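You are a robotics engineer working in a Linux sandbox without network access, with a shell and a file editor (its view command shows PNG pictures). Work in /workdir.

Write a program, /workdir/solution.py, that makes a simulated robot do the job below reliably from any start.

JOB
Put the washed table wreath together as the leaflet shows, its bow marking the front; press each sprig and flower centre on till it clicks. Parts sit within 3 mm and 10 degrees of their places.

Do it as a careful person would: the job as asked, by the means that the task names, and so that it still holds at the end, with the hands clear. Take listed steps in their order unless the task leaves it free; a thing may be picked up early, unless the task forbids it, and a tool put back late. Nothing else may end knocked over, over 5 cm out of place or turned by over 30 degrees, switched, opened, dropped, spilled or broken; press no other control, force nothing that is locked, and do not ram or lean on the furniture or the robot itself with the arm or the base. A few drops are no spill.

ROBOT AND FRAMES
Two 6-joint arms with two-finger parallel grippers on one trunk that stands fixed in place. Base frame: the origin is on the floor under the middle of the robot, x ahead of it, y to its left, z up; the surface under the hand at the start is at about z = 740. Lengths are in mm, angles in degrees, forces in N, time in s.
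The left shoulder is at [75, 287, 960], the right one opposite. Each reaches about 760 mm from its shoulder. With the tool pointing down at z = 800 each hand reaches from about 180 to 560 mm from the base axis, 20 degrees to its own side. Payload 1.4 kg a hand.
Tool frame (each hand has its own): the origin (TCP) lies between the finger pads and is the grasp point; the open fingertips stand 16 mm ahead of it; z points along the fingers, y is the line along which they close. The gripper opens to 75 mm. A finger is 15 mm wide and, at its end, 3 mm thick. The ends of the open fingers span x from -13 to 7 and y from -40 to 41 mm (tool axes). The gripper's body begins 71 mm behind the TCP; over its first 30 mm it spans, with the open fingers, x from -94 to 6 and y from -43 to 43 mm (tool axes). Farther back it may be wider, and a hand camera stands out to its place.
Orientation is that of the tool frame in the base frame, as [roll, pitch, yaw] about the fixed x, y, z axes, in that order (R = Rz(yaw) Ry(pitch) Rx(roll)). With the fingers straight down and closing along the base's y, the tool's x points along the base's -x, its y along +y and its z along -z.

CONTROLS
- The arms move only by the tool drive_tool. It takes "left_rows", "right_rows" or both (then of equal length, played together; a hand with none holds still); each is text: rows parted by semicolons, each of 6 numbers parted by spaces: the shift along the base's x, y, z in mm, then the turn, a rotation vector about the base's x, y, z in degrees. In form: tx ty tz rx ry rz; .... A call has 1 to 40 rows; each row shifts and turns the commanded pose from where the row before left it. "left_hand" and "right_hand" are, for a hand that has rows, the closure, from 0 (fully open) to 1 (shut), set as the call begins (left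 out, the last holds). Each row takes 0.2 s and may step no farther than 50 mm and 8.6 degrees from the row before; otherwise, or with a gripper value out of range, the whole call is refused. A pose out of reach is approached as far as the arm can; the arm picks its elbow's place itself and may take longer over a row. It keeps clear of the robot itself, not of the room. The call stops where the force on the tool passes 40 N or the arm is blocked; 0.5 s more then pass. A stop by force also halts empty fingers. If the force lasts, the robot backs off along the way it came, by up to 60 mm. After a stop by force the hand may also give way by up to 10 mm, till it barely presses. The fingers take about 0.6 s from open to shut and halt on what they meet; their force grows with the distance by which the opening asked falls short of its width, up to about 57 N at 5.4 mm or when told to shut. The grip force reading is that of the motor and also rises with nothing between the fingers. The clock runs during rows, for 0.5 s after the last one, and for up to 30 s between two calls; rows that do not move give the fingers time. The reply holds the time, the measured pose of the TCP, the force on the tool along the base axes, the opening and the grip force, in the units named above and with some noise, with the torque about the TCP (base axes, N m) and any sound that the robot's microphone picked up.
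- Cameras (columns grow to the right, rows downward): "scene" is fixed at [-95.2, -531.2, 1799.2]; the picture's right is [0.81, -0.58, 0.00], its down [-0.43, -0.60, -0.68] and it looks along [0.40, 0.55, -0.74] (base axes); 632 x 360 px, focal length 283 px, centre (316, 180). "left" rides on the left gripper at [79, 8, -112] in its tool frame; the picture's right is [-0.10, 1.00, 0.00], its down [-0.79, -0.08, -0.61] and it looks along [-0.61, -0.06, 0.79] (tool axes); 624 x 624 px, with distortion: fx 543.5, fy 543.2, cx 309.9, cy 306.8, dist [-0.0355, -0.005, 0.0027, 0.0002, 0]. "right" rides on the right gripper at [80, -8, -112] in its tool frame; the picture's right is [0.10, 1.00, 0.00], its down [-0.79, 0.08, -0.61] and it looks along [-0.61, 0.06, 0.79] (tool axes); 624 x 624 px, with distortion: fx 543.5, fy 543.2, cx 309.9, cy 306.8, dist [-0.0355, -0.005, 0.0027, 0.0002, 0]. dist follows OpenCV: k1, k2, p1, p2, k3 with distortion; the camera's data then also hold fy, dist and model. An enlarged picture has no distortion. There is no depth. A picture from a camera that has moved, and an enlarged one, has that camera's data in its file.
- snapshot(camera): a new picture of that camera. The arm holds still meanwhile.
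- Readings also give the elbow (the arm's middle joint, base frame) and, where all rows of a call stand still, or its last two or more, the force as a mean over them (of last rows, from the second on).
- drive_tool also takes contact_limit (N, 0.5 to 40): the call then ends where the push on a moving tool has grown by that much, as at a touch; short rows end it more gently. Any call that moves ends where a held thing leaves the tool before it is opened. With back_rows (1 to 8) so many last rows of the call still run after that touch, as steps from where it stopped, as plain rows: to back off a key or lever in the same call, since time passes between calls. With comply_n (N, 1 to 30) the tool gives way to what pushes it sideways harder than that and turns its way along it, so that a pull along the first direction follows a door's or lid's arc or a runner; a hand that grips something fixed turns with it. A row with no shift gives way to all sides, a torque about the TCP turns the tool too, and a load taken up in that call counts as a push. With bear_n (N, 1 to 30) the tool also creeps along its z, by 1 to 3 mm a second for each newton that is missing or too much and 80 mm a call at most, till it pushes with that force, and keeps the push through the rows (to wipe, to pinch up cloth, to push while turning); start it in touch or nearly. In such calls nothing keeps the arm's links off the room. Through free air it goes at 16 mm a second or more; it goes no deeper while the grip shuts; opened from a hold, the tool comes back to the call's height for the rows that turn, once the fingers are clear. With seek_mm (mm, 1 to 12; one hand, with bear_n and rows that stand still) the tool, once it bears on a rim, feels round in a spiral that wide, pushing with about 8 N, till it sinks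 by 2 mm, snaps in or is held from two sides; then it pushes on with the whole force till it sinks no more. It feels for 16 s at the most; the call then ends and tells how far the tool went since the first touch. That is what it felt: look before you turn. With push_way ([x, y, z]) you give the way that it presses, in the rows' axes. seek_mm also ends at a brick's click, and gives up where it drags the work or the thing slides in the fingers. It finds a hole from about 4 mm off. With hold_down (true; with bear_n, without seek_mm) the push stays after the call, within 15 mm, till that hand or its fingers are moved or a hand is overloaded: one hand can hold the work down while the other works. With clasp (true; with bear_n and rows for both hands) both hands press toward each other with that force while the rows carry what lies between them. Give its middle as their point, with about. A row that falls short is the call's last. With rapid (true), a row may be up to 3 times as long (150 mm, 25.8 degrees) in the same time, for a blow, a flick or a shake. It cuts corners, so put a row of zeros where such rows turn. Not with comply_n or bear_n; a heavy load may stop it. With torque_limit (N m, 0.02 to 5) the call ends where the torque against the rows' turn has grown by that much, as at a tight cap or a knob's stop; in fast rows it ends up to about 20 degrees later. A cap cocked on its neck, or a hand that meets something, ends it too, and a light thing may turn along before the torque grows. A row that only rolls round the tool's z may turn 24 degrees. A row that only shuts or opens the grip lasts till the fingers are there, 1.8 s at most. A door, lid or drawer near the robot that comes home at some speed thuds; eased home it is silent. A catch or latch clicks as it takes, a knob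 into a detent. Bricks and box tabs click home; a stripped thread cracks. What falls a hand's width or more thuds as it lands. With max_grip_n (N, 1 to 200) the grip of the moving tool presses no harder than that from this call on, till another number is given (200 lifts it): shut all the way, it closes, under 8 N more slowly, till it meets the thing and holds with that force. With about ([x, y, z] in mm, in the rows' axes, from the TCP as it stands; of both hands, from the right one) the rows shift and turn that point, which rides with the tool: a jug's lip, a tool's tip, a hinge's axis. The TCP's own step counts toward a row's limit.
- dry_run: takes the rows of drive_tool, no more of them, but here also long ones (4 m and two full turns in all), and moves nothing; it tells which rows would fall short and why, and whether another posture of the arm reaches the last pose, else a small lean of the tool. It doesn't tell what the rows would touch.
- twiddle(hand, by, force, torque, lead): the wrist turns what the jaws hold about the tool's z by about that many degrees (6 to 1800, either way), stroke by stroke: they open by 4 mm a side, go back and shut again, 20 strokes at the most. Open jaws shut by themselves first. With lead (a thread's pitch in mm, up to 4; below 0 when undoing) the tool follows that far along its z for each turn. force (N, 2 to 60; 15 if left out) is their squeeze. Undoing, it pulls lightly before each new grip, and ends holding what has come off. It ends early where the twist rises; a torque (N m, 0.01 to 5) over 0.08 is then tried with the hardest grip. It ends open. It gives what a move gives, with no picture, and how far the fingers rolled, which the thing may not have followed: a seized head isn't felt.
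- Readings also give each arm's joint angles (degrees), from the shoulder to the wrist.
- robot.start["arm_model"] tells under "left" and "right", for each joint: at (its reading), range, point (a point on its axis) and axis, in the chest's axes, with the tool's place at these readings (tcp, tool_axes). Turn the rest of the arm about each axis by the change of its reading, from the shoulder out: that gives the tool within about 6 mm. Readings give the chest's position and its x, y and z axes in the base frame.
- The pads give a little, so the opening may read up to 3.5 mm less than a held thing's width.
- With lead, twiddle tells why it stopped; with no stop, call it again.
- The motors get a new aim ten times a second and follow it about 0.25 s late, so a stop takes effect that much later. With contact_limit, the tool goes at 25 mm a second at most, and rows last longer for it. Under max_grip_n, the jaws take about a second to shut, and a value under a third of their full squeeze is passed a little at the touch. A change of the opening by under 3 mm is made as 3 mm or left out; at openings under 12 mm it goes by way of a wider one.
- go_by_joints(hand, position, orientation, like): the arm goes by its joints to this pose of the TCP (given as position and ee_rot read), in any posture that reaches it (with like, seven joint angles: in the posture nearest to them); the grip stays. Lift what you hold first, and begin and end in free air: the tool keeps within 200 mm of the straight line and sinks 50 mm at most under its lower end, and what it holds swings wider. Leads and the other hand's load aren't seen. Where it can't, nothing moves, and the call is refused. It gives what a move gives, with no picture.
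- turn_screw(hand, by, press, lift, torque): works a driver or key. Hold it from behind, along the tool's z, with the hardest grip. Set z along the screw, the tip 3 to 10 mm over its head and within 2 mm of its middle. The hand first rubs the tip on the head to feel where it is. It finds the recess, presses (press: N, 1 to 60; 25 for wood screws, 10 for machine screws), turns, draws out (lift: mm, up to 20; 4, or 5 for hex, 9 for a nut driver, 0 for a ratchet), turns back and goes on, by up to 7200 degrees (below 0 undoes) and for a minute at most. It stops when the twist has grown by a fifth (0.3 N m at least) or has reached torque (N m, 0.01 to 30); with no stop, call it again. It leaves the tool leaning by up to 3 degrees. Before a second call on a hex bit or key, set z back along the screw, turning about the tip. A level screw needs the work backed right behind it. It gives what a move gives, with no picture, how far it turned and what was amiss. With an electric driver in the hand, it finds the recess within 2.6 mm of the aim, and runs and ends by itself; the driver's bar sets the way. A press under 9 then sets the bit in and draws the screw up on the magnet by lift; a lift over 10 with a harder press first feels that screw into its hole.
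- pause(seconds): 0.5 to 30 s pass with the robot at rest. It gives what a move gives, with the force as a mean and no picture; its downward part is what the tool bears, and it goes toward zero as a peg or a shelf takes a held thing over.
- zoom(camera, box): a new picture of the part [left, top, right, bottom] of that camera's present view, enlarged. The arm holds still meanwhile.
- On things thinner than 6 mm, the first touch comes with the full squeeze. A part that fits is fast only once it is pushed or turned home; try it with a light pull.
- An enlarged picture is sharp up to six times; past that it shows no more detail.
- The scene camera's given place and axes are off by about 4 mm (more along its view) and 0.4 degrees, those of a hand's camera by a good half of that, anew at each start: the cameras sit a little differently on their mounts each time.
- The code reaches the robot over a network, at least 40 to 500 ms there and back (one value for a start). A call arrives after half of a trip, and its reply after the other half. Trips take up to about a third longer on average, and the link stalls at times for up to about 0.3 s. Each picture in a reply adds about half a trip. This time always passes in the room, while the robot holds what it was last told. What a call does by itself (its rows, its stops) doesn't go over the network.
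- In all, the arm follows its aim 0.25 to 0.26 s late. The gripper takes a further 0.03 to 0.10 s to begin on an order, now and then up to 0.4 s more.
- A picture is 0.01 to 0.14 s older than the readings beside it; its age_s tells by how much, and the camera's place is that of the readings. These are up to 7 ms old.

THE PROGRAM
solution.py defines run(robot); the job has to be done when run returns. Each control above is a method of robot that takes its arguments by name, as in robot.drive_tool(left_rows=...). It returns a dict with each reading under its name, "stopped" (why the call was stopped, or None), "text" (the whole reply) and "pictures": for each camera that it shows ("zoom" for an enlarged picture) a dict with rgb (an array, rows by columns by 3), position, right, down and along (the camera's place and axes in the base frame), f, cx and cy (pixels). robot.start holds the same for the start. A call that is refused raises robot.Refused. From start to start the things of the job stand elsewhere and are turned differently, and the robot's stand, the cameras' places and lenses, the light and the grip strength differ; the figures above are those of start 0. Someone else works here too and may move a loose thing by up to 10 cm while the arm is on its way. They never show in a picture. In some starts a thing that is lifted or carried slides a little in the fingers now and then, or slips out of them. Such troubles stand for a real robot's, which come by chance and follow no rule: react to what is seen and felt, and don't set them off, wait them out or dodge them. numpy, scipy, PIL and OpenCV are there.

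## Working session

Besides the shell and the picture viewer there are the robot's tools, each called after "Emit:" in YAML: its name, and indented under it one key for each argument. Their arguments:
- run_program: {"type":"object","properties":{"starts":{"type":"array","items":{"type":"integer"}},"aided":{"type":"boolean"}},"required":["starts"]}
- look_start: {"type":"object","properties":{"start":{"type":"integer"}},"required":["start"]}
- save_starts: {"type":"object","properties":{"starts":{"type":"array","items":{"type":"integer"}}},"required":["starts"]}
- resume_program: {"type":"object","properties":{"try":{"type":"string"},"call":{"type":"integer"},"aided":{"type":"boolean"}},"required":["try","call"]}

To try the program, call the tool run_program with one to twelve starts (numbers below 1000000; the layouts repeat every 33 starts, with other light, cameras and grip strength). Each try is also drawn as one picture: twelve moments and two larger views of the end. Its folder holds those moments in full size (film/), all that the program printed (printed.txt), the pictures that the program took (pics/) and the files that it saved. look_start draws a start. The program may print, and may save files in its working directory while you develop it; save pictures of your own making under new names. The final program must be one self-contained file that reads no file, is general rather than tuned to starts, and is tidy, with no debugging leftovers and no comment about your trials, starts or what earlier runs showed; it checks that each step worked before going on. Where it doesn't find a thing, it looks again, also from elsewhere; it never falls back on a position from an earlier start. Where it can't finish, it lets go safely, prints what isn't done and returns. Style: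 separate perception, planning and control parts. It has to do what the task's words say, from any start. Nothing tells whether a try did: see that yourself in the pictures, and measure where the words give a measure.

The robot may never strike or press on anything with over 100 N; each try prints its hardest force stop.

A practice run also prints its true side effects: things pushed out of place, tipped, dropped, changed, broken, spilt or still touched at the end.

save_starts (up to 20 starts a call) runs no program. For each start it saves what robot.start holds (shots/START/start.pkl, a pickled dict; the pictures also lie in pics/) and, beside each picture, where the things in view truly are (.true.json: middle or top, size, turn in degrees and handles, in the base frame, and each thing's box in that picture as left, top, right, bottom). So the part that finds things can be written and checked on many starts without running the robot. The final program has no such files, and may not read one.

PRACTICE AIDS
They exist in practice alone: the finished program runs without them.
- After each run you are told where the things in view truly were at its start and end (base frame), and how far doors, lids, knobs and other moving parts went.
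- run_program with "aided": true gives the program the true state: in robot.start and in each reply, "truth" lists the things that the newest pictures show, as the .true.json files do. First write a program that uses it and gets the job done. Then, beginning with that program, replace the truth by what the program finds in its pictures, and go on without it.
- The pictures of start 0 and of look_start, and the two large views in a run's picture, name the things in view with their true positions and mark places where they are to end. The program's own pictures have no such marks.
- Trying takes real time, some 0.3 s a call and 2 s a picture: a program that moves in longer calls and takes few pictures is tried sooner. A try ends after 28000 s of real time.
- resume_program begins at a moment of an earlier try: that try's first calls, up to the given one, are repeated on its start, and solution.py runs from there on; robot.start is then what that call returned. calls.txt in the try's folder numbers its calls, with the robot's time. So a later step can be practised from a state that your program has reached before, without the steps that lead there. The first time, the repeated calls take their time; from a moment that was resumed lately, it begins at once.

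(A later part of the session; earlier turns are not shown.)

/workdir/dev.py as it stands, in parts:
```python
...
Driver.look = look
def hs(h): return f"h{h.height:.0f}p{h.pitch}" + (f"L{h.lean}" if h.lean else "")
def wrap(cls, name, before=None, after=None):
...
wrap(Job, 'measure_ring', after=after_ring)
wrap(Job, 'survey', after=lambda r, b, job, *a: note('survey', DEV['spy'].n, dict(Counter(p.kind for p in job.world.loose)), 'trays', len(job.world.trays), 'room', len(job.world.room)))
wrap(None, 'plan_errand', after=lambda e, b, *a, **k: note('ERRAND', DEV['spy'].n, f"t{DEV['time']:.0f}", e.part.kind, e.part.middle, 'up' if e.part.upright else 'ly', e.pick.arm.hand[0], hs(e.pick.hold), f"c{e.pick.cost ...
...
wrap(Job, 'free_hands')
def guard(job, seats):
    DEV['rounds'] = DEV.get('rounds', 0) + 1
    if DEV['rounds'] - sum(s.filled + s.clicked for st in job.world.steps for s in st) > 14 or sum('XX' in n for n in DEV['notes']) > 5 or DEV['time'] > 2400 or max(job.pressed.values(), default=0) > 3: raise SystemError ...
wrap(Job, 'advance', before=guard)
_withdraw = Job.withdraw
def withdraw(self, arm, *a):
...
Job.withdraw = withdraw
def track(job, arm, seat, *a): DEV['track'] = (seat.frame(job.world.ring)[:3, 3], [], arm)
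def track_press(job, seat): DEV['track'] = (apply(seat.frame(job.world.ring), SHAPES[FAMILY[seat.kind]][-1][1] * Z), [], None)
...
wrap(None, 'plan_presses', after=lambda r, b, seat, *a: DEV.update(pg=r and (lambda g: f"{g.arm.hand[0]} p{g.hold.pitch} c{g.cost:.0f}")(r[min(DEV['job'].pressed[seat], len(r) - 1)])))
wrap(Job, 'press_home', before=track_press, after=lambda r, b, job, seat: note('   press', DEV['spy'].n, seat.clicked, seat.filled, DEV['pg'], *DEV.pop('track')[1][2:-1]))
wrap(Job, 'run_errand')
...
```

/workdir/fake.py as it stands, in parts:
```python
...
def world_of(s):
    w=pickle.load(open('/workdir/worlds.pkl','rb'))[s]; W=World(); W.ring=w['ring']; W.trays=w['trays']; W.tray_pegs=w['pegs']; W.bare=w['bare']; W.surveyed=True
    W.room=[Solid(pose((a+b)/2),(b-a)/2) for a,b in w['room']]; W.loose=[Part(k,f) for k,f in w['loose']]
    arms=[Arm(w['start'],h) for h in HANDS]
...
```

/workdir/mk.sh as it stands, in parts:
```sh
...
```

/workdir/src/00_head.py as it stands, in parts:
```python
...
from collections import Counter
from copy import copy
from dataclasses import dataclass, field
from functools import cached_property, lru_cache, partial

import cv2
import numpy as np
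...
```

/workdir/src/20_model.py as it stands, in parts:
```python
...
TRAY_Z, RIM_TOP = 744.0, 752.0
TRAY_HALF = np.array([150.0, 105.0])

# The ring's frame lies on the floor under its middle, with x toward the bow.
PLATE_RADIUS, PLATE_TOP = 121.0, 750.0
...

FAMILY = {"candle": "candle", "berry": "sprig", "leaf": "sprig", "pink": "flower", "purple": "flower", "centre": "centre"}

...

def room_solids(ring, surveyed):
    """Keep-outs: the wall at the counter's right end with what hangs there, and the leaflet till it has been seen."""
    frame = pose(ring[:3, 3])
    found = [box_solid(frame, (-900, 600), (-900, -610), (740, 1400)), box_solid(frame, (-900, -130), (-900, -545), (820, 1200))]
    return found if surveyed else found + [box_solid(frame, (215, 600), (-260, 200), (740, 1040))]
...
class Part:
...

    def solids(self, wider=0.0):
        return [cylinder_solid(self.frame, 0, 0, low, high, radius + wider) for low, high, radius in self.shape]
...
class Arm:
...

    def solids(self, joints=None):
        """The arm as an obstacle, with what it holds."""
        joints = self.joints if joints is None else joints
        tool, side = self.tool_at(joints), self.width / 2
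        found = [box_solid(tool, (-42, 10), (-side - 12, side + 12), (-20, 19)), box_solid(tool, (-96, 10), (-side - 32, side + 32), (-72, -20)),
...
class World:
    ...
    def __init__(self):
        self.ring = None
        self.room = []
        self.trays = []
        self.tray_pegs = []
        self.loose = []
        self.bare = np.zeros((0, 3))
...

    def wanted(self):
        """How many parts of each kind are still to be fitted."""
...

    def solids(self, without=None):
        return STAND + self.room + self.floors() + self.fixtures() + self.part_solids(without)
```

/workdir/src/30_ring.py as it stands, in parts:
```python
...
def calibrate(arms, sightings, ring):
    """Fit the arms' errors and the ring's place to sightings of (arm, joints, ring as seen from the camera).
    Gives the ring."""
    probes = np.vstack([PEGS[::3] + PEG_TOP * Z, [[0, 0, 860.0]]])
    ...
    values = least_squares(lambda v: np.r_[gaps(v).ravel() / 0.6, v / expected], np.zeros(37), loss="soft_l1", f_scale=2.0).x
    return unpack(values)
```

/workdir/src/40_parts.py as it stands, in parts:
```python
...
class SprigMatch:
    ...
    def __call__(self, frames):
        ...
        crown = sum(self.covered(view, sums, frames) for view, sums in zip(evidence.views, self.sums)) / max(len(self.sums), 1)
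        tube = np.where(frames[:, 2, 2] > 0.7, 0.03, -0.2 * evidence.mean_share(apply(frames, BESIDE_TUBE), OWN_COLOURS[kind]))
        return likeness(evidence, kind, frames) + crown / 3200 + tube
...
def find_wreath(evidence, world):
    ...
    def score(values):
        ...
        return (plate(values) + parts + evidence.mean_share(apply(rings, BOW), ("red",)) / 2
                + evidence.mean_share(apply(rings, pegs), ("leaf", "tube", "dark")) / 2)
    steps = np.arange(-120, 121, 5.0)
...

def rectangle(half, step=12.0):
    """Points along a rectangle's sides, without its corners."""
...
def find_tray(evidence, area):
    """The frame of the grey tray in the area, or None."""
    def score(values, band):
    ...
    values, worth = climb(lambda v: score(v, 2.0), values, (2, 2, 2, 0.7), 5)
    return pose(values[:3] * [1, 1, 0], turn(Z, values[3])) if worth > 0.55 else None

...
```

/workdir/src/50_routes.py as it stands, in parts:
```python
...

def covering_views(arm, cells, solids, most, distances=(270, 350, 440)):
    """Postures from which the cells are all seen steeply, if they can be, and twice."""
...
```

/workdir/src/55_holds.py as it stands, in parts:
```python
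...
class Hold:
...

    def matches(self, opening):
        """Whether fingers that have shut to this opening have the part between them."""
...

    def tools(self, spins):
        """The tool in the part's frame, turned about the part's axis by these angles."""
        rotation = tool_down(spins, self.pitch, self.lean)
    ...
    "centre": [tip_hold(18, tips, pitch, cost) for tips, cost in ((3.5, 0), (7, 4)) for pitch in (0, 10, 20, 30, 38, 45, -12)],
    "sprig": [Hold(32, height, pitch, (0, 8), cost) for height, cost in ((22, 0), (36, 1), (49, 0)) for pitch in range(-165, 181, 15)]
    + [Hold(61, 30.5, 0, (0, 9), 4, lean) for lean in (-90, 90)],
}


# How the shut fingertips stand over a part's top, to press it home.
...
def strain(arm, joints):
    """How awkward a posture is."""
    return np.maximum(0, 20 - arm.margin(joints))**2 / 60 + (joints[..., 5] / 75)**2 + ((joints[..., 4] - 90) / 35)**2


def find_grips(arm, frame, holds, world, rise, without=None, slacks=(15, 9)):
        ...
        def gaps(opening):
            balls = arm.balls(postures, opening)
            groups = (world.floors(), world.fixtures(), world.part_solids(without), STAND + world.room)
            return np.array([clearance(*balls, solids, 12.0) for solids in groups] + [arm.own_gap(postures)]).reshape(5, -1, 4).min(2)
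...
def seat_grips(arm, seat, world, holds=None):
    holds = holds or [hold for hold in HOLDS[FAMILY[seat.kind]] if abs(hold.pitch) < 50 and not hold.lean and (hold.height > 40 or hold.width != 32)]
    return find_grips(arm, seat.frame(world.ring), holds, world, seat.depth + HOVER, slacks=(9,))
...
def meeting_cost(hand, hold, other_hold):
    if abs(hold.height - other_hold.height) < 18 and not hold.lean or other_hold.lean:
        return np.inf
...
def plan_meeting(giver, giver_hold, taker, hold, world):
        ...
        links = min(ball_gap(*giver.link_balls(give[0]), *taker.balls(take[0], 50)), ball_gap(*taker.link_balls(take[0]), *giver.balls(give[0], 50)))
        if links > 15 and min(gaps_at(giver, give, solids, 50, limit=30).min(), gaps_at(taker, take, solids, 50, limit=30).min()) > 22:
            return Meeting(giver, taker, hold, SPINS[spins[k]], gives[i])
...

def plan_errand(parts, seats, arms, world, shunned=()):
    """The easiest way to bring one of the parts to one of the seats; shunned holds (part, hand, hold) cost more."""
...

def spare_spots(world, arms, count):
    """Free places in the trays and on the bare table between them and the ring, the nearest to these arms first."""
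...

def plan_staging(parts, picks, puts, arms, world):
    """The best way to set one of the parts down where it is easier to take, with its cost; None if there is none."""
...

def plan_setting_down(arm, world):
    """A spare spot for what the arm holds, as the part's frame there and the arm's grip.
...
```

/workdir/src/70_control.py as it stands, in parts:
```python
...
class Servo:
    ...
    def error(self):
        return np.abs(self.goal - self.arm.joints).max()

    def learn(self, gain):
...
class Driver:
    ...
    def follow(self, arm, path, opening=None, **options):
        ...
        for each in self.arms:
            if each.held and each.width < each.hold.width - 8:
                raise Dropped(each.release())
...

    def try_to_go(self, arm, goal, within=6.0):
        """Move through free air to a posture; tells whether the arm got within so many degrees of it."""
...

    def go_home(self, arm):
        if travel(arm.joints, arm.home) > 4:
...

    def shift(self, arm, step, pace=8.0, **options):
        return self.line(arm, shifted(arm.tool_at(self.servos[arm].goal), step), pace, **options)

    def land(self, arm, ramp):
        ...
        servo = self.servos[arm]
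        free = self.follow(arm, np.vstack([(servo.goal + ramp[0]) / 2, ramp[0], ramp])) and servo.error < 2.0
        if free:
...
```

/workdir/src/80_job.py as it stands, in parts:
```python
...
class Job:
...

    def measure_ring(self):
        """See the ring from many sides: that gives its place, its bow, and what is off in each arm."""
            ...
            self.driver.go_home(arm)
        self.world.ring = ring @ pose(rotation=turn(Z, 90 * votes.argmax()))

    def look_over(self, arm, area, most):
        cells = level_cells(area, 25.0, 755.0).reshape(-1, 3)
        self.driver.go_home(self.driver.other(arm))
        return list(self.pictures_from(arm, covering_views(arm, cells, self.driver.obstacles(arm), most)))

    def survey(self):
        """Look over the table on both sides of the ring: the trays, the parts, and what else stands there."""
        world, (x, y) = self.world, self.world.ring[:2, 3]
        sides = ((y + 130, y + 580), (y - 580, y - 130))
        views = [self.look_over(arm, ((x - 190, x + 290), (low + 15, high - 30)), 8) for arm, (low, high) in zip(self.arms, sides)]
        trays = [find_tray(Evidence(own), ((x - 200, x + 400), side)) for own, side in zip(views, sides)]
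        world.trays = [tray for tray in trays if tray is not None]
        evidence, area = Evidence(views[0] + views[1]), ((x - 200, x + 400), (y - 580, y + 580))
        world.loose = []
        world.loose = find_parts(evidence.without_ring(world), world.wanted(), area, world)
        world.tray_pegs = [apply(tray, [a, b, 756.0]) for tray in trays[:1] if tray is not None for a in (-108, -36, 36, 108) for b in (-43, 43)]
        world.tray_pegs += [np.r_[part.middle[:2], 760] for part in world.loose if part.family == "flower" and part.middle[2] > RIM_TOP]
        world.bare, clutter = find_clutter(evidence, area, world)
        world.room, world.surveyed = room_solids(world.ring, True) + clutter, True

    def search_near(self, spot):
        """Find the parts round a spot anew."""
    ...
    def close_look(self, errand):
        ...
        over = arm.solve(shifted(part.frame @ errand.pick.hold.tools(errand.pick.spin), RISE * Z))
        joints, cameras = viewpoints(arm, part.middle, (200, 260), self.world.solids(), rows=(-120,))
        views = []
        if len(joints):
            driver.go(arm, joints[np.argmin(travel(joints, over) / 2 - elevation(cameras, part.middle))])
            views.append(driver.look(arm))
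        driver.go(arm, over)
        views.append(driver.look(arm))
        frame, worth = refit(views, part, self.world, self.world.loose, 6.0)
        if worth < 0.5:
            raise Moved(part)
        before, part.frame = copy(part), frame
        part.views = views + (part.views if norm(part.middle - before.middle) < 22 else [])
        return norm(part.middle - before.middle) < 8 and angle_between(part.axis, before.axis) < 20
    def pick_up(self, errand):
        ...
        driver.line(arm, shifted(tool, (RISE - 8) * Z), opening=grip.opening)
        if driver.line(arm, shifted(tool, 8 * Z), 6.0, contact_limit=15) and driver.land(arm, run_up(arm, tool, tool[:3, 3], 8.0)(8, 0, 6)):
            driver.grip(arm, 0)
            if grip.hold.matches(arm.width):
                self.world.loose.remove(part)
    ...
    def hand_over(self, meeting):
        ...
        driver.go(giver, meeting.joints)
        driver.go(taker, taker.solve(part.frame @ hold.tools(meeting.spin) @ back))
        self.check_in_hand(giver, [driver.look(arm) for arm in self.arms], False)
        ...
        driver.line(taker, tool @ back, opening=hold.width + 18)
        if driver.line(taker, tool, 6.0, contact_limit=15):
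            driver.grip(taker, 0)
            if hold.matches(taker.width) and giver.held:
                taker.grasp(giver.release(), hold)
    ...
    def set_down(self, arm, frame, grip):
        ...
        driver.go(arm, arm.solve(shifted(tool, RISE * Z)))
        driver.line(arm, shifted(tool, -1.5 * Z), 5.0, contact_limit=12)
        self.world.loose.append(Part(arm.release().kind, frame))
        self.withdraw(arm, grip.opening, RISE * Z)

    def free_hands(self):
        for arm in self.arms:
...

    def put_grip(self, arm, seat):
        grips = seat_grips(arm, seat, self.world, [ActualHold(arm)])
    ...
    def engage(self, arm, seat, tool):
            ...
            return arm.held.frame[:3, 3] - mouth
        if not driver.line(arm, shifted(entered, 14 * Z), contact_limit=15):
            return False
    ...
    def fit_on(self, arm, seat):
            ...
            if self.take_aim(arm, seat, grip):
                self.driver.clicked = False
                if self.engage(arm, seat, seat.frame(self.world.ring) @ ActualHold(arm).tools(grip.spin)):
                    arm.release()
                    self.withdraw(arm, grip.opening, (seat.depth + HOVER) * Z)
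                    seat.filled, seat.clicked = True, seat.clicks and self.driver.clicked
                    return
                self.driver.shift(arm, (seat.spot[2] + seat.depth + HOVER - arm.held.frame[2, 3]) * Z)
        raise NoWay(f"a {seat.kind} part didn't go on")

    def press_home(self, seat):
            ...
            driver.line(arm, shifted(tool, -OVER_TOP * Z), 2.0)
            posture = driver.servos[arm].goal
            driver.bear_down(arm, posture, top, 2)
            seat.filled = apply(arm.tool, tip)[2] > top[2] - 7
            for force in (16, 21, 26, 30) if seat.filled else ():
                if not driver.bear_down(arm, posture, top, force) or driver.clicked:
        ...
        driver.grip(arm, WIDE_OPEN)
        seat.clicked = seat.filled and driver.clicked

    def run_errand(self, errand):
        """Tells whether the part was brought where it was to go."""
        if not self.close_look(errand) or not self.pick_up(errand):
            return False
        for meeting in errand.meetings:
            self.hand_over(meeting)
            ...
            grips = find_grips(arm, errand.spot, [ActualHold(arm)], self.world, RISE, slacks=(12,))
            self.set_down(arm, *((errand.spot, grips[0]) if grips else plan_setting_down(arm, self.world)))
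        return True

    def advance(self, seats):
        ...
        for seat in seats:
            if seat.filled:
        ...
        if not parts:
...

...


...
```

```bash
cd /workdir && cat >> /tmp/sv.py <<'E'
    o=[]
    for p in P:
        if p.kind=='leaf':
            ev=Evidence(p.views).without([q for q in P if q is not p and norm(q.middle-p.middle)<120]); F=fit_rests(SprigMatch(ev,p.kind),'sprig',p.middle,W.floor(p.middle),16.)
            t=min(T,key=lambda t:norm(p.middle-t['centre']-off)); pegs=np.array([apply(W.trays[0],[a,b,0]) for a in (-108,-36,36,108) for b in (-43,43)])
            o.append(f"{'U' if t['tilt']<45 or norm(p.middle-t['centre']-off)>40 else 'l'}{F[0][1]-F[1][1]:+.2f} peg{norm((pegs-F[0][0][:3,3])[:,:2]).min():.0f} z{Part('leaf',F[0][0]).middle[2]-W.floor(p.middle):.0f} n{len(p.views)}")
    print('     ',o)
E
python3 /tmp/sv.py 019 018_start34 018_start38 018_start39 | grep '^  '
```

```text
      ['l-0.25 peg41 z28 n6', 'l-0.19 peg41 z28 n7', 'U+0.16 peg1 z32 n5', 'l+0.05 peg116 z29 n6']
      ['l-0.24 peg34 z29 n6', 'l-0.18 peg55 z29 n8', 'U+0.20 peg2 z32 n7', 'U+0.14 peg2 z31 n7']
      ['U+0.18 peg1 z32 n5', 'U+0.13 peg3 z32 n4', 'l-0.18 peg41 z28 n7', 'l+0.00 peg100 z28 n8']
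      ['l-0.20 peg128 z29 n2', 'l-0.20 peg32 z28 n8', 'U+0.19 peg2 z31 n8', 'U+0.17 peg2 z32 n6']
      ['l-0.27 peg39 z27 n7', 'l-0.24 peg36 z29 n6', 'l-0.13 peg34 z28 n6', 'l-0.23 peg111 z28 n4']
      ['l-0.21 peg15 z29 n8', 'l-0.28 peg35 z29 n7', 'l-0.12 peg20 z29 n6', 'U+0.20 peg56 z32 n5']
      ['l-0.28 peg34 z28 n8', 'l-0.25 peg15 z29 n7', 'U+0.18 peg4 z31 n8', 'U+0.12 peg1 z31 n6']
      ['l-0.20 peg44 z27 n6', 'U+0.13 peg1 z32 n5', 'U+0.16 peg3 z32 n7', 'l-0.11 peg70 z29 n8']
      ['l-0.25 peg37 z28 n8', 'l-0.14 peg60 z28 n8', 'U+0.21 peg4 z31 n7', 'U+0.18 peg4 z31 n6']
      ['U+0.23 peg4 z31 n6', 'U+0.18 peg1 z32 n4', 'l-0.11 peg26 z30 n7', 'l+0.06 peg25 z29 n6']
      ['l-0.24 peg20 z28 n9', 'l-0.12 peg35 z28 n8', 'U+0.26 peg1 z32 n8', 'l-0.19 peg22 z28 n7']
```

```bash
cd /workdir && sed -i 's/np.where(frames\[:, 2, 2\] > 0.7, 0.03, -0.2/np.where(frames[:, 2, 2] > 0.7, -0.03, -0.2/' src/40_parts.py && cat > /tmp/t10.py <<'E'
exec(open('/workdir/fake.py').read())
for s,gh,th in ((40,Hold(32,22,105,(0,8),0),Hold(32,49,30,(0,8),0)),):
    W,arms=world_of(s); L,R=arms
    m=plan_meeting(L,gh,R,th,W); print(m.joints,m.spin)
    L.joints=m.joints; L.width=30; L.held=Part('berry',None); L.hold=gh; L.place_in_hand(inverse(gh.tools(0.)))
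    goal=R.solve(L.held.frame@th.tools(m.spin)@pose(-BACK_OFF*Z)); print(goal,gaps_at(R,goal[None],L.solids()),[round(float(gaps_at(R,goal[None],[x])[0])) for x in L.solids()],plan_route(R,goal,W.solids()+L.solids()))
    L.held=None; L.joints=L.home; L.width=75
    for c in ([375,261,759],[282,290,774],[338,246,774]):
        p=min(W.loose,key=lambda p:norm(p.middle-c)); g=find_grips(R,p.frame,HOLDS['sprig'],W,RISE,p)
        if not g: continue
        over=R.solve(shifted(p.frame@g[0].hold.tools(g[0].spin),RISE*Z)); print(p.middle,over,[ (round(float(gaps_at(R,over[None],L.solids(L.home+[-y,0,0,0,0,0]))[0])),round(float(gaps_at(L,(L.home+[-y,0,0,0,0,0])[None],W.solids())[0]))) for y in (0,20,40,60)])
    print(L.kinematics.limits,L.tool_at(L.home+[-40,0,0,0,0,0])[:3,3],R.tool_at(R.home+[-40,0,0,0,0,0])[:3,3])
E
python3 /tmp/t10.py
```

```text
[ 51.7   6.7 153.3 -54.2  86.8 -21.9] 90.0
[ 24.8 -23.5 142.8   9.4  61.1  14.8] [7.] [25, 7, 25, 25, 25, 25, 25, 25, 25, 25, 25, 25, 25, 25, 25] [array([ 24.8, -23.5, 142.8,   9.4,  61.1,  14.8])]
[375.4 260.2 759.7] [62.6 64.5 47.6 24.6 98.8 11. ] [(-53, 25), (25, 25), (25, 25), (25, 25)]
[287.2 293.1 774.6] [68.6 58.  59.1 17.7 86.1 -2. ] [(-51, 25), (19, 25), (25, 25), (25, 25)]
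[375.4 260.2 759.7] [62.6 64.5 47.6 24.6 98.8 11. ] [(-53, 25), (25, 25), (25, 25), (25, 25)]
[[-148.  173.]
 [ -88.  118.]
 [   2.  175.]
 [ -88.   88.]
 [   2.  178.]
 [-118.  118.]] [220.7 437.8 983.7] [ 241.3 -410.5  984.8]
```

```bash
cd /workdir && cat > /tmp/t11.py <<'E'
exec(open('/workdir/fake.py').read())
for s in (33,35,36,38,41):
    W,arms=world_of(s); print(s,[(p.kind[:2],*np.round(apply(inverse(W.trays[1]),p.middle)).astype(int).tolist()) for p in W.loose if p.family!='sprig'])
R={}
for f in sorted(glob.glob('/workdir/runs/019*/log.pkl')):
    D=load(f)
    for e in D['views']:
        if e['who']=='withdraw':
            W,_=state_of(D,e); v=view_of(D,e); seat=W.steps[e['seat'][0]][e['seat'][1]]; fr=seat.frame(W.ring); ev=Evidence([v])
            R.setdefault(seat.kind,[]).append((likeness(ev,seat.kind,fr[None])[0],np.median(likeness(ev,seat.kind,shifted(fr,45*heading(np.arange(0,360,45.))))), ev.count(apply(fr[None],LOOKS[seat.kind][0][0]),COLOURS[1:])[1].mean()))
np.set_printoptions(precision=2)
for k,r in R.items(): r=np.array(r); print(k,len(r),np.percentile(r[:,0],[0,10,50]),np.percentile(r[:,1],[50,100]),np.percentile(r[:,2],[0,50]))
E
python3 /tmp/t11.py; grep -h REFIND runs/01[89]*/notes.txt; grep -l REFIND runs/01[89]*/notes.txt; grep -h "pop\|thud" runs/019*/notes.txt | cut -c1-150
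```

```text
33 [('ca', -87, 57, 798), ('pi', 31, 44, 758), ('pi', 110, -46, 757), ('pu', 31, -46, 757), ('pu', 110, 44, 758), ('ce', -117, -131, 747), ('ce', -13, -190, 747), ('ce', 104, -194, 748), ('ce', -105, -37, 751)]
35 [('ca', -87, 77, 795), ('pi', 109, -45, 758), ('pi', 31, 45, 758), ('pu', 30, -46, 758), ('pu', 109, 45, 758), ('ce', -80, -173, 747), ('ce', -66, 6, 750), ('ce', -21, 1, 751), ('ce', 161, -9, 749)]
36 [('ca', -97, 74, 797), ('pi', 31, 45, 758), ('pi', 109, -45, 758), ('pu', 109, 44, 758), ('pu', 31, -46, 758), ('ce', -11, -139, 749), ('ce', 75, -144, 748), ('ce', 127, -145, 748), ('ce', -60, -75, 751)]
38 [('ca', -116, 10, 796), ('pi', 30, 45, 759), ('pi', 109, -45, 758), ('pu', 30, -46, 758), ('pu', 109, 44, 758), ('ce', -73, -122, 748), ('ce', 180, -24, 748), ('ce', 179, -91, 748), ('ce', -31, -37, 751)]
41 [('ca', -85, 56, 795), ('pi', 31, 45, 758), ('pi', 110, -45, 758), ('pu', 31, -46, 758), ('pu', 109, 45, 758), ('ce', -30, -126, 748), ('ce', -51, -74, 751), ('ce', -26, 33, 750), ('ce', 165, 18, 749)]
candle 8 [0.79 0.82 0.85] [0.12 0.17] [1. 1.]
berry 31 [0.64 0.74 0.89] [0.1  0.13] [0.55 0.98]
leaf 21 [0.47 0.62 0.69] [0.1  0.15] [0.44 0.96]
pink 4 [0.65 0.66 0.75] [-0.04 -0.03] [1. 1.]
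purple 4 [0.72 0.72 0.74] [-0.03 -0.  ] [0.85 1.  ]
centre 7 [0.27 0.27 0.36] [-0.24 -0.16] [1. 1.]
REFIND 444 [-6.4 14.8] -0.6
REFIND 670 [1.  1.6] -0.3
REFIND 703 [-0.8 15.6] -2.3
REFIND 684 [-1.2  3.4] -180.2
REFIND 884 [0.1 0.3] 0.1
REFIND 672 [ 0.6 -0.3] -0.1
REFIND 683 [ 0.7 -0.5] -0.2
REFIND 94 [52.7  0.4] -1.1
REFIND 93 [ 5.8 88.2] 2.3
runs/018_start33/notes.txt
runs/018_start37/notes.txt
runs/018_start38/notes.txt
runs/019_start36/notes.txt
runs/019_start41/notes.txt
```

```bash
cd /workdir && python3 - <<'E'
def edit(p,*pairs):
    s=open(p).read()
    for a,b in pairs:
        if isinstance(a,tuple):
            i=s.index(a[0]); j=s.index(a[1],i) if a[1] else len(s); s=s[:i]+b+s[j:]
        else:
            assert s.count(a)==1,(p,a,s.count(a)); s=s.replace(a,b)
    open(p,'w').write(s)
open('/tmp/ed.py','w').write('''def edit(p,*pairs):
    p='/workdir/'+p; s=open(p).read()
    for a,b in pairs:
        if isinstance(a,tuple):
            i=s.index(a[0]); j=s.index(a[1],i) if a[1] else len(s); s=s[:i]+b+s[j:]
        else:
            assert s.count(a)==1,(p,a,s.count(a)); s=s.replace(a,b)
    open(p,'w').write(s)
''')
edit('src/20_model.py',
('''TRAY_HALF = np.array([150.0, 105.0])
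''','''TRAY_HALF = np.array([150.0, 105.0])
TRAY_PEGS = {"left": np.stack(grid((-108, -36, 36, 108), (-43, 43), [756]), 1), "right": np.stack(grid((31, 109), (-45, 45), [760]), 1)}
'''),
('''def room_solids(ring, surveyed):''','''def room_solids(middle, surveyed):'''),
('''    frame = pose(ring[:3, 3])
    found = [box''','''    frame = pose(middle)
    found = [box'''),
('''        self.ring = None
        self.room = []
        self.trays = []
        self.tray_pegs = []
''','''        self.ring = None
        self.middle = None
        self.room, self.clutter = [], []
        self.trays, self.tray_pegs = [], []
'''),
('''    def wanted(self):''','''    def open_seats(self):
        """The seats that the first unfinished step still lacks."""
        return next((seats for step in self.steps for seats in [[seat for seat in step if not seat.done]] if seats), [])

    def wanted(self):'''),
('''    def solids(self, without=None):
        return STAND + self.room + self.floors()''','''    def surroundings(self):
        return STAND + self.room + self.clutter

    def solids(self, without=None):
        return self.surroundings() + self.floors()'''),
('''    def solids(self, wider=0.0):''','''    def fills(self, opening, widest=np.inf):
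        """Whether fingers that have shut to this opening have the part's body between them."""
        return 2 * self.radius - 7 < opening < widest + 2.8

    def solids(self, wider=0.0):'''),
)
edit('src/40_parts.py',
('''    return pose(values[:3] * [1, 1, 0], turn(Z, values[3])) if worth''','''    return pose(values[:3] * [1, 1, 0], turn(Z, (values[3] + 90) % 180 - 90)) if worth'''),
('''    """The frame of the grey tray in the area, or None."""''','''    """The frame of the grey tray in the area, with x along it and away from the robot; None if there is none."""'''),
('''                + evidence.mean_share(apply(rings, pegs), ("leaf", "tube", "dark")) / 2)''','''                + evidence.mean_share(apply(rings, pegs), ("leaf", "tube", "dark")) / 2 + rings[:, :3, 0] @ world.ring[:3, 0] / 20)'''),
('''def rectangle(half''','''def looks_empty(views, seat, world):
    """Whether the pictures show the place of the seat's part, and no such part there."""
    points, names, _ = LOOKS[seat.kind][0]
    hits, seen = Evidence(views).count(apply(seat.frame(world.ring)[None], points), names)
    return seen.mean() > 0.3 and hits.sum() < 0.25 * seen.sum()


def rectangle(half'''),
)
edit('src/30_ring.py',
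('''    Gives the ring."""''','''    Gives the ring, and the widest gap that is left."""'''),
('''    return unpack(values)
''','''    return unpack(values), norm(gaps(values)).max()
'''))
edit('src/50_routes.py',
('''def covering_views(''','''def close_views(arm, part, over, solids):
    """Postures near the one over a part that see it from above, and from half-way up and another side."""
    joints, cameras = viewpoints(arm, part.middle, (200, 260), solids, rows=(-120,))
    if not len(joints):
        return []
    rise, way = elevation(cameras, part.middle), travel(joints, over) / 2
    change = angle_between(cameras[:, :3, 3] - part.middle, apply(arm.tool_at(over), arm.mount[:3, 3]) - part.middle)
    return [joints[np.argmin(way + np.abs(rise - 48) - np.minimum(change, 45))], joints[np.argmin(way - rise)]]


def covering_views('''))
edit('src/55_holds.py',
(('''    def matches(self''','''    def tools(self, spins):
        """The tool in'''),''),
('''for pitch in range(-165, 181, 15)]
    + [Hold(61, 30.5, 0, (0, 9), 4, lean) for lean in (-90, 90)],
}

''','''for pitch in range(-165, 181, 15)],
}

# Ways to fetch a sprig that lies awkwardly: askew, with the very fingertips, or by its two ends.
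ROUGH_HOLDS = [Hold(width, 36, side * pitch, (0, ahead), 1 + (lean / 22)**2 + (ahead - 8) / 2, sense * lean)
               for width, lean in ((32, 0), (38, 15), (47, 30), (62, 45)) for sense in ((-1, 1) if lean else (1,))
               for side in (-1, 1) for pitch in (37, 43, 50, 60, 75, 90, 105, 120, 130, 137, 143) for ahead in (8, 13)]
ROUGH_HOLDS += [Hold(61, 30.5, pitch, (0, 9), 4, lean) for lean in (-90, 90) for pitch in (0, 7)]
'''),
('''+ ((joints[..., 4] - 90) / 35)**2
''','''+ ((joints[..., 4] - 90) / 35)**2 + stretch
'''),
('''    """How awkward a posture is."""
''','''    """How awkward a posture is."""
    stretch = (np.maximum(0, 40 - joints[..., 2]) / 6)**2
'''),
('STAND + world.room)','world.surroundings())'),
('''    if abs(hold.height - other_hold.height) < 18 and not hold.lean or other_hold.lean:''','''    if abs(hold.height - other_hold.height) < 18:'''),
(''' if abs(hold.pitch) < 50 and not hold.lean and (''',''' if abs(hold.pitch) < 50 and ('''),
('''        if links > 15 and min(''','''        room = gaps_at(taker, take[1:], giver.solids(give[0], giver_hold.width), WIDE_OPEN)[0]
        if links > 15 and room > 5 and min('''),
(('''def plan_errand(''','''def spare_spots('''),'''def plan_picks(part, holds, arms, world, shunned):
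    """The best grips on a part; those that have been tried in vain (part, hand, hold) cost more."""
    picks = []
    for arm in arms:
        grips = find_grips(arm, part.frame, holds, world, RISE, part)
        for grip in grips:
            grip.cost += 4 * shunned.count((part, arm.hand, grip.hold)) + sum(entry[0] is part for entry in shunned)
        picks += best_of_each_height(sorted(grips, key=lambda grip: grip.cost), 6)
    return picks


def plan_errand(parts, seats, arms, world, shunned):
    """The easiest way to bring one of the parts to one of the seats, or at least nearer to that."""
    puts = {seat: [grip for arm in arms for grip in best_of_each_height(seat_grips(arm, seat, world), 3 if seat.kind in ("berry", "leaf") else 5)] for seat in seats}
    options = [(cost, part, pick, holds, put, seat) for part in parts for pick in plan_picks(part, HOLDS[part.family], arms, world, shunned)
               for seat in seats if seat.kind == part.kind for put in puts[seat] for cost, holds in chains(pick, put) if cost < np.inf]
    errands = []
    for cost, part, pick, holds, put, seat in sorted(options, key=lambda option: option[0])[:25]:
        takers = [arms[(arms.index(pick.arm) + k + 1) % 2] for k in range(len(holds))]
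        meetings = [plan_meeting(*step, world) for step in zip([pick.arm] + takers, [pick.hold] + holds, takers, holds)]
        if all(meetings):
            errands.append((cost, Errand(part, pick, meetings, put, seat)))
            break
    if not errands or errands[0][0] > 26:
        errands += plan_staging(parts, [put for grips in puts.values() for put in grips], arms, world, shunned)
    if not errands:
        in_the_way = [other for other in world.loose if other not in parts and min(norm(other.middle - part.middle) for part in parts) < 190]
        errands = plan_staging(in_the_way, None, arms, world, shunned)
    if not errands:
        raise NoWay(f"no way found to bring a {parts[0].kind} part to its place")
    return min(errands, key=lambda pair: pair[0])[1]


'''),
(('''def plan_staging(''','''def plan_setting_down('''),'''def plan_staging(parts, puts, arms, world, shunned):
    """Ways, with their costs, to set one of the parts down where it is easier to take on to one of the puts.
    Without puts the farthest part is only to be got out of the way."""
    picks = {part: plan_picks(part, HOLDS[part.family] + ROUGH_HOLDS * (not part.upright), arms, world, shunned) for part in parts}
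    ranked = sorted(filter(picks.get, parts), key=lambda part: min(grip.cost for grip in picks[part]) if puts else -part.middle[0])
    found, bound = [], np.inf
    for part in ranked[:2 if puts else 1]:
        tilt, height = RESTS[part.family][-1 if part.family in ("sprig", "flower") else 0]
        for spot, yaw in product(spare_spots(world, arms, 7), range(0, 360, 45) if tilt else [0]):
            frame = resting_frames(part.family, np.r_[spot + height * Z, yaw, tilt])
            ways = [(pick.cost + down.cost + 10, pick, down) for arm in arms for own in [[pick for pick in picks[part] if pick.arm is arm]] if own
                    for down in find_grips(arm, frame, [pick.hold for pick in own], world, RISE, part, (12,)) for pick in own if pick.hold == down.hold]
            cost, pick, down = min(ways, key=lambda way: way[0], default=(np.inf, None, None))
            if cost < bound and puts:
                again = [grip for arm in arms for grip in best_of_each_height(find_grips(arm, frame, HOLDS[part.family], world, RISE, part, (15,)), 3)]
                cost += min((onward for grip in again for put in puts for onward, _ in chains(grip, put)), default=np.inf)
            if cost < bound:
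                found, bound = [(cost, Errand(part, pick, [], down, spot=frame))], cost
    return found


'''),
)
edit('src/00_head.py',('from functools import cached_property, lru_cache, partial\n','from functools import cached_property, lru_cache, partial\nfrom itertools import product\n'))
edit('src/20_model.py',('''    def solids(self, joints=None):''','''    def solids(self, joints=None, width=None):'''),
('self.tool_at(joints), self.width / 2','self.tool_at(joints), (width or self.width) / 2'))
E
cat > /tmp/e2.py <<'E'
exec(open('/tmp/ed.py').read())
edit('src/70_control.py',
('''        return np.abs(self.goal - self.arm.joints).max()
''','''        """How far the tool is from where it is wanted: in millimetres, a degree counting as five."""
        wanted, tool = self.arm.tool_at(self.goal), self.arm.tool
        return max(norm(wanted[:3, 3] - tool[:3, 3]), 5 * norm(to_rotvec(wanted[:3, :3] @ tool[:3, :3].T)))
'''),
('''            if each.held and each.width < each.hold.width - 8:''','''            if each.held and not each.held.fills(each.width + 2):'''),
(('''    def try_to_go(''','''    def go_home('''),'''    def try_to_go(self, arm, goal, within=40.0, room=TRAVEL_GAP - 1):
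        """Move through free air to a posture, if the other arm leaves room for it; tells whether the tool got within so many mm."""
        clear = gaps_at(arm, goal[None], self.other(arm).solids())[0] > room
        route = plan_route(arm, goal, self.obstacles(arm)) if clear else None
        if not route or not self.follow(arm, np.vstack([self.glide(arm, route, 0.75 if arm.held else 1.0), goal])):
            return False
        servo = self.servos[arm]
        servo.learn(np.clip(servo.error / 16, 0.3, 0.9))
        return servo.error < within

    def go(self, arm, goal, room=TRAVEL_GAP - 1):
        """Move to a posture; the other arm makes way if it has to and is empty."""
        other = self.other(arm)
        outward = np.array([-1.0, 0, 0, 0, 0, 0]) * other.kinematics.signs * np.sign(-other.kinematics.base[1])
        for swing in (0, 30, 50, 50):
            if self.try_to_go(arm, goal, 16.0, room):
                return
            if not other.held and travel(arm.joints, goal) > 6 and travel(other.joints, other.home + swing * outward) > 4:
                self.try_to_go(other, other.home + swing * outward)
        raise NoWay(f"the {arm.hand} arm didn't get where it was sent")

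'''),
('''and servo.error < 2.0''','''and servo.error < 14.0'''),
('''    def shift(self, arm, step, pace=8.0, **options):
        return self.line(arm, shifted(arm.tool_at(self.servos[arm].goal), step), pace, **options)
''','''    def approach(self, arm, tool, step=6.0):
        """Move straight to a pose, but stop at anything that is in the way."""
        return self.line(arm, tool, step, contact_limit=24)

    def shift(self, arm, step, pace=8.0):
        return self.line(arm, shifted(arm.tool_at(self.servos[arm].goal), step), pace)
'''),
)
edit('src/80_job.py',
(('''    def measure_ring(''','''    def look_over('''),'''    def sight_ring(self, ring):
        """See the ring from many sides: that gives its place, its bow, and what is off in each arm.
        Gives None if the sightings don't agree."""
        sightings, votes, gap = [], np.zeros(4), np.inf
        for arm in self.arms:
            whites = []
            for view in self.pictures_from(arm, in_short_order(arm.joints, varied_views(arm, ring, self.driver.obstacles(arm), 7))):
                fit = fit_ring(view, ring) or fit_ring(view, ring, 100, np.arange(-12, 13, 3))
                if fit:
                    sightings.append((arm, view.joints, inverse(view.pose) @ fit[0]))
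                    votes += bow_votes(view, fit[0])
                    whites.append(plate_colour(view, fit[0]))
                    ring, gap = calibrate(self.arms, sightings, ring)
            self.driver.go_home(arm)
            if len(whites) < 4:
                return None
            arm.white = np.median(whites, 0)
        return ring @ pose(rotation=turn(Z, 90 * votes.argmax())) if gap < 12 else None

    def measure_ring(self):
        world = self.world
        for _ in range(3):
            ring = self.find_ring()
            world.middle = ring[:3, 3]
            world.room = room_solids(world.middle, False)
            world.ring = self.sight_ring(ring)
            if world.ring is not None:
                return
        raise NoWay("the ring couldn't be measured")

'''),
(('''    def survey(self)''','''    def search_near('''),'''    def survey(self):
        """Look over the table on both sides of the ring: the trays, the parts, and what else stands there."""
        world, (x, y, _) = self.world, self.world.middle
        sides = ((y + 130, y + 580), (y - 580, y - 130))
        views = [self.look_over(arm, ((x - 190, x + 290), (low + 15, high - 30)), 8) for arm, (low, high) in zip(self.arms, sides)]
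        trays = {hand: find_tray(Evidence(own), ((x - 200, x + 400), side)) for hand, own, side in zip(HANDS, views, sides)}
        world.trays = [tray for tray in trays.values() if tray is not None]
        world.tray_pegs = [peg for hand, tray in trays.items() if tray is not None for peg in apply(tray, TRAY_PEGS[hand])]
        evidence, area = Evidence(views[0] + views[1]), ((x - 200, x + 400), (y - 580, y + 580))
        world.loose = []
        world.loose = find_parts(evidence.without_ring(world), world.wanted(), area, world)
        world.bare, world.clutter = find_clutter(evidence, area, world)
        world.room, world.surveyed = room_solids(world.middle, True), True

'''),
('''        self.world.ring = ring

    # ---- handling''','''        self.world.ring = ring
        self.world.clutter = [column for column in self.world.clutter if norm((column.low - ring[:3, 3])[:2] + 10) > PLATE_RADIUS + 10]

    def confirm(self, arm, seat):
        """Look whether the seat's part is on it; tells whether all is as it was thought to be."""
        if not looks_empty([self.driver.look(arm)], seat, self.world):
            return True
        self.driver.grip(arm, WIDE_OPEN)
        self.find_ring_again()
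        spot = Part(seat.kind, seat.frame(self.world.ring))
        views = list(self.pictures_from(arm, close_views(arm, spot, arm.joints, self.driver.obstacles(arm))))
        if looks_empty(views, seat, self.world):
            seat.filled = seat.clicked = False
            raise Dropped(spot)
        return False

    # ---- handling'''),
(('''        joints, cameras = viewpoints(arm, part.middle, (200, 260)''','''        if worth < 0.5:'''),'''        views = []
        for joints in close_views(arm, part, over, self.world.solids())[part.family != "sprig":] + [over]:
            driver.go(arm, joints)
            views.append(driver.look(arm))
        part.views = part.views + views[:-2]
        frame, worth = refit(views[-2:], part, self.world, self.world.loose, 9.0)
'''),
('''        part.views = views + (part.views if''','''        part.views = views[-2:] + (part.views if'''),
('''        if driver.line(arm, shifted(tool, 8 * Z), 6.0, contact_limit=15) and''','''        if driver.approach(arm, shifted(tool, 8 * Z)) and'''),
('''            if grip.hold.matches(arm.width):''','''            if part.fills(arm.width, grip.hold.width):'''),
('''        driver.go(taker, taker.solve(part.frame @ hold.tools(meeting.spin) @ back))''','''        driver.go(taker, taker.solve(part.frame @ hold.tools(meeting.spin) @ back), room=0.0)'''),
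('''        if driver.line(taker, tool, 6.0, contact_limit=15):''','''        if driver.approach(taker, tool):'''),
('''            if hold.matches(taker.width) and giver.held:''','''            if part.fills(taker.width, hold.width) and giver.held:'''),
('''        driver.line(arm, shifted(tool, -1.5 * Z), 5.0, contact_limit=12)
''','''        driver.approach(arm, shifted(tool, -1.5 * Z), 5.0)
'''),
(('''    def free_hands(''','''    def put_grip('''),'''    def let_go(self, arm):
        """Open the fingers just over a spare spot, whatever they hold and however they hold it."""
        spots = np.array(spare_spots(self.world, [arm], 12)).reshape(-1, 1, 3)
        joints = arm.solve(pose(spots + (RISE + 60) * Z, tool_down(*grid(np.arange(-90, 91, 30), (0, 20))))).reshape(-1, 6)
        joints = joints[arm.margin(joints) > 3]
        try:
            if len(joints):
                self.driver.go(arm, joints[np.argmin(strain(arm, joints) - gaps_at(arm, joints, self.world.solids()))])
                self.driver.approach(arm, shifted(arm.tool, -(RISE + 25) * Z))
        finally:
            arm.release()
            self.withdraw(arm, WIDE_OPEN, RISE * Z)

    def free_hands(self):
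        """Set down what the hands hold, and open them."""
        for arm in self.arms:
            if arm.held:
                with suppress(NoWay):
                    self.set_down(arm, *plan_setting_down(arm, self.world))
            if arm.held or 4 < arm.width < WIDE_OPEN - 8:
                self.let_go(arm)
            elif arm.width <= 4:
                self.driver.grip(arm, WIDE_OPEN)

'''),
('''        if not driver.line(arm, shifted(entered, 14 * Z), contact_limit=15):''','''        if not driver.approach(arm, shifted(entered, 14 * Z)):'''),
('''                    seat.filled, seat.clicked = True, seat.clicks and self.driver.clicked
                    return
''','''                    seat.filled, seat.clicked = True, seat.clicks and self.driver.clicked
                    self.confirm(arm, seat)
                    return
'''),
(('''        driver.clicked = False
        if driver.line(arm, shifted(tool, 12 * Z)''','''            posture = driver.servos[arm].goal'''),'''        if not self.confirm(arm, seat):
            return
        driver.clicked, ramp = False, run_up(arm, tool, top, 12.0)
        if driver.approach(arm, shifted(tool, 12 * Z)) and driver.land(arm, ramp(12, 2, 6)):
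            driver.follow(arm, ramp(2, -OVER_TOP, 4)[1:])
'''),
('''            seat.filled = apply(arm.tool, tip)[2] > top[2] - 7
            for force in (16, 21, 26, 30) if seat.filled else ():''','''            for force in (16, 21, 26, 30) if apply(arm.tool, tip)[2] > top[2] - 7 else ():'''),
('''        seat.clicked = seat.filled and driver.clicked
''','''        seat.clicked = driver.clicked
'''),
(('''    def advance(''',None),'''    def advance(self, seats):
        """Do the next thing toward finishing these seats."""
        for seat in seats:
            if seat.filled:
                return self.press_home(seat)
        parts = [part for part in self.world.loose if any(seat.kind == part.kind for seat in seats)]
        if not parts:
            raise NoWay(f"a {seats[0].kind} part wasn't found")
        errand = plan_errand(parts, seats, self.arms, self.world, self.shunned)
        self.shunned.append((errand.part, errand.pick.arm.hand, errand.pick.hold))
        self.run_errand(errand)

    def take_stock(self, trouble):
        """After a setback: empty the hands, and look again at what may have changed."""
        self.free_hands()
        if isinstance(trouble, Dropped):
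            self.search_near(trouble.part.middle)
        if isinstance(trouble, Moved) or Counter(part.kind for part in self.world.loose) != self.world.wanted():
            self.survey()

    def work(self):
        for arm in self.arms:
            self.driver.go_home(arm)
        self.measure_ring()
        self.survey()
        trouble = None
        for step in self.world.steps:
            for _ in range(4 * len(step) + 12):
                seats = [seat for seat in step if not seat.done]
                try:
                    if trouble:
                        self.take_stock(trouble)
                        trouble = None
                    if seats:
                        self.advance(seats)
                except NoWay as setback:
                    trouble = setback
            if not all(seat.done for seat in step):
                raise trouble or NoWay("it took too many tries")

    def finish(self):
        """Leave both hands empty and clear, and tell what isn't done."""
        with suppress(NoWay):
            self.free_hands()
        for arm in self.arms:
            with suppress(NoWay):
                self.driver.go_home(arm)
        lacking = Counter((seat.kind, seat.filled) for step in self.world.steps for seat in step if not seat.done)
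        for (kind, filled), count in lacking.items():
            print(f"Not done: {count} x {NAMES[kind]} not {'pressed home' if filled else 'fitted'}.")


def run(robot):
    job = Job(robot)
    try:
        job.work()
    except NoWay as trouble:
        print(f"Stopped: {trouble}.")
    finally:
        job.finish()
'''),
('''        """Tells whether the part was brought where it was to go."""
        if not self.close_look(errand) or not self.pick_up(errand):
            return False
''','''        if not self.close_look(errand) or not self.pick_up(errand):
            return
'''),
('''plan_setting_down(arm, self.world)))
        return True
''','''plan_setting_down(arm, self.world)))
'''))
edit('src/00_head.py',('from copy import copy\n','from contextlib import suppress\nfrom copy import copy\n'))
edit('src/20_model.py',(('    def open_seats(','    def wanted('),''),('''FAMILY = {''','''NAMES = {"candle": "candle", "berry": "berry sprig", "leaf": "leaf sprig", "pink": "pink flower", "purple": "purple flower", "centre": "flower centre"}
FAMILY = {'''))
edit('fake.py',("W.room=[Solid(","W.middle=W.ring[:3,3]; W.room=[Solid("))
E
python3 /tmp/e2.py && sh mk.sh && cat > /tmp/t12.py <<'E'
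exec(open('/workdir/fake.py').read())
def hs(h): return f"h{h.height:.0f}p{h.pitch}a{h.point[1]:.0f}" + (f"L{h.lean}" if h.lean else "")
for s in map(int,sys.argv[1:]):
    W,arms=world_of(s)
    if s==33: print([a.tool_at(a.home+30*np.array([-1.0,0,0,0,0,0])*a.kinematics.signs*np.sign(-a.kinematics.base[1]))[:3,3] for a in arms])
    out=[]
    for st in W.steps:
        for _ in range(9):
            seats=[x for x in st if not x.filled]
            if not seats: break
            t0=time.time()
            try: e=plan_errand([p for p in W.loose if any(x.kind==p.kind for x in seats)],seats,arms,W,[])
            except NoWay as x: out.append(str(x)); break
            dt=time.time()-t0; J=e.pick.arm.solve(e.part.frame@e.pick.hold.tools(e.pick.spin))
            if not e.seat or e.pick.cost>6 or dt>6 or J[2]<38: out.append(f"\n   {e.part.kind}{e.part.middle} {e.pick.arm.hand[0]} {hs(e.pick.hold)} c{e.pick.cost:.0f} elb{J[2]:.0f} m{len(e.meetings)} {'' if e.seat else e.spot[:3,3]} t{dt:.0f}")
            if e.seat: e.seat.filled=True; W.loose.remove(e.part)
            else: e.part.frame=e.spot
    print(s,*out)
E
(python3 /tmp/t12.py 33 35 36 37 38 39 > /tmp/o1 2>&1 & python3 /tmp/t12.py 34 40 41 42 43 >/tmp/o2 2>&1; wait; cat /tmp/o1 /tmp/o2)
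```

```text
[array([242.5, 401.1, 984.8]), array([ 255.6, -383. ,  985.3])]
33 
   berry[653.7 284.1 755.7] l h22p-75a8 c10 elb41 m1  t1 
   berry[337.6 360.3 759.8] l h22p-75a8 c12 elb139 m1  t1
35 
   pink[ 604.7 -309.7  757.9] r h3p20a16 c3 elb58 m0 [351.8 134.8 740. ] t5 
   centre[ 656.4 -273.5  748.7] r h9p45a16 c13 elb83 m0  t0
36 
   leaf[631.5 430.  759.6] l h36p120a13L30 c6 elb72 m0 [371.2 -81.8 759.5] t22 
   purple[ 534.8 -208.3  757.8] r h2p10a16 c2 elb70 m0 [368.9  -1.  740. ] t3 
   centre[ 582.2 -304.6  747.7] r h4p10a16 c0 elb49 m0 [ 392.8 -103.4  744. ] t2
37
38 
   leaf[665.4 353.9 756.8] l h30p7a9L-90 c4 elb65 m0 [379.  -26.3 755.5] t22 
   purple[ 594.9 -206.2  758. ] r h3p20a16 c3 elb51 m0 [397.5 -97.9 740. ] t3 
   centre[ 408.  -367.1  748.4] r h4p0a16 c1 elb107 m0 [397.5 -97.9 740. ] t3
39 
   berry[436.7 321.9 759.9] l h22p120a8 c7 elb125 m1  t3 
   berry[254.3 474.4 760.7] l h22p-90a8 c10 elb127 m1  t2 
   pink[ 473.4 -291.6  758. ] r h2p0a16 c2 elb77 m0 [257.6 -45.7 740. ] t5
34 
   berry[555.5 374.7 774.6] l h49p15a8 c0 elb62 m0  t6 
   berry[530.1 252.  759.7] l h22p-90a8 c6 elb97 m1  t1
40 
   berry[483.8 289.5 759.5] l h22p-75a8 c9 elb89 m1  t2 
   centre[ 329.6 -400.3  751.6] r h9p20a16 c10 elb135 m0  t0
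41 
   berry[643.  450.6 760.1] l h22p-60a8 c7 elb44 m1  t1 
   pink[ 643.9 -310.3  757.9] r h3p30a16 c3 elb57 m0 [ 377.6 -120.   740. ] t3 
   centre[ 699.7 -246.9  748.6] r h9p45a16 c7 elb60 m0  t0
42 
   berry[668.3 307.3 754.7] l h22p-60a8 c6 elb38 m1  t1 
   berry[428.  343.  759.4] l h49p135a8 c2 elb131 m0 [320.8 171.9 755.5] t34 
   leaf[573.6 254.5 758.7] l h36p-75a8L15 c4 elb62 m0 [372.9 150.4 755.5] t42
43 
   berry[703.4 429.1 756.4] l h36p-43a8L-30 c4 elb41 m0 [487.8 -39.6 755.5] t14 
   purple[ 536.4 -233.8  758.6] r h2p10a16 c2 elb69 m0 [367.3   0.4 740. ] t2 
   centre[ 502.6 -333.9  747.9] r h4p0a16 c0 elb67 m0 [ 400.1 -121.6  744. ] t2
```

```bash
cd /workdir && cat > /tmp/e3.py <<'E'
exec(open('/tmp/ed.py').read())
edit('src/55_holds.py',('''                found, bound = [(cost, Errand(part, pick, [], down, spot=frame))], cost
''','''                found, bound = [(cost, Errand(part, pick, [], down, spot=frame))], cost
                if cost < pick.cost + (24 if tilt else 15):
                    return found
'''))
edit('src/80_job.py',('''        """Set down what the hands hold, and open them."""
        for arm in self.arms:
''','''        """Raise the hands, set down what they hold, and open them."""
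        for arm in self.arms:
            if arm.tool[2, 3] < 870:
                self.driver.shift(arm, min(RISE, 880 - arm.tool[2, 3]) * Z)
        for arm in self.arms:
'''))
edit('dev.py',(('def guard(','wrap(Job, \'advance\''),'''def guard(job, seats):
    if sum('XX' in n for n in DEV['notes']) > 12 or DEV['time'] > 3000 or max(job.pressed.values(), default=0) > 4: raise SystemError('dev guard')
'''),
(('_withdraw = ','def track('),'''wrap(Job, 'confirm', after=lambda r, b, job, arm, seat: r or note('   XX confirm', DEV['spy'].n, seat.kind))
wrap(None, 'calibrate', after=lambda r, b, *a: DEV.update(gap=round(r[1], 1)))
wrap(Job, 'sight_ring', after=lambda r, b, *a: note('sight', r is not None, DEV.get('gap')))
wrap(Job, 'let_go', after=lambda r, b, job, arm: note('   XX let_go', DEV['spy'].n, arm.tool[:3, 3]))
wrap(Job, 'take_stock')
'''),
("'room', len(job.world.room)","'room', len(job.world.clutter)"),
("""f"h{h.height:.0f}p{h.pitch}" +""","""f"h{h.height:.0f}p{h.pitch}a{h.point[1]:.0f}" +"""),
("""*DEV.pop('track')[1][2:-1]))""","""*DEV.pop('track')[1][-7:-1]))"""),
("""DEV['errs']""","""DEV['errs']""") if False else ("""note('   press', DEV['spy'].n""","""note('   press', DEV['spy'].n"""))
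E
python3 /tmp/e3.py && sh mk.sh && python3 -c "
import ast,sys
exec(open('/workdir/solution.py').read())
print('ok')"; python3 -m pyflakes solution.py 2>&1 | head
```

```text
ok
python3.13: No module named pyflakes
```

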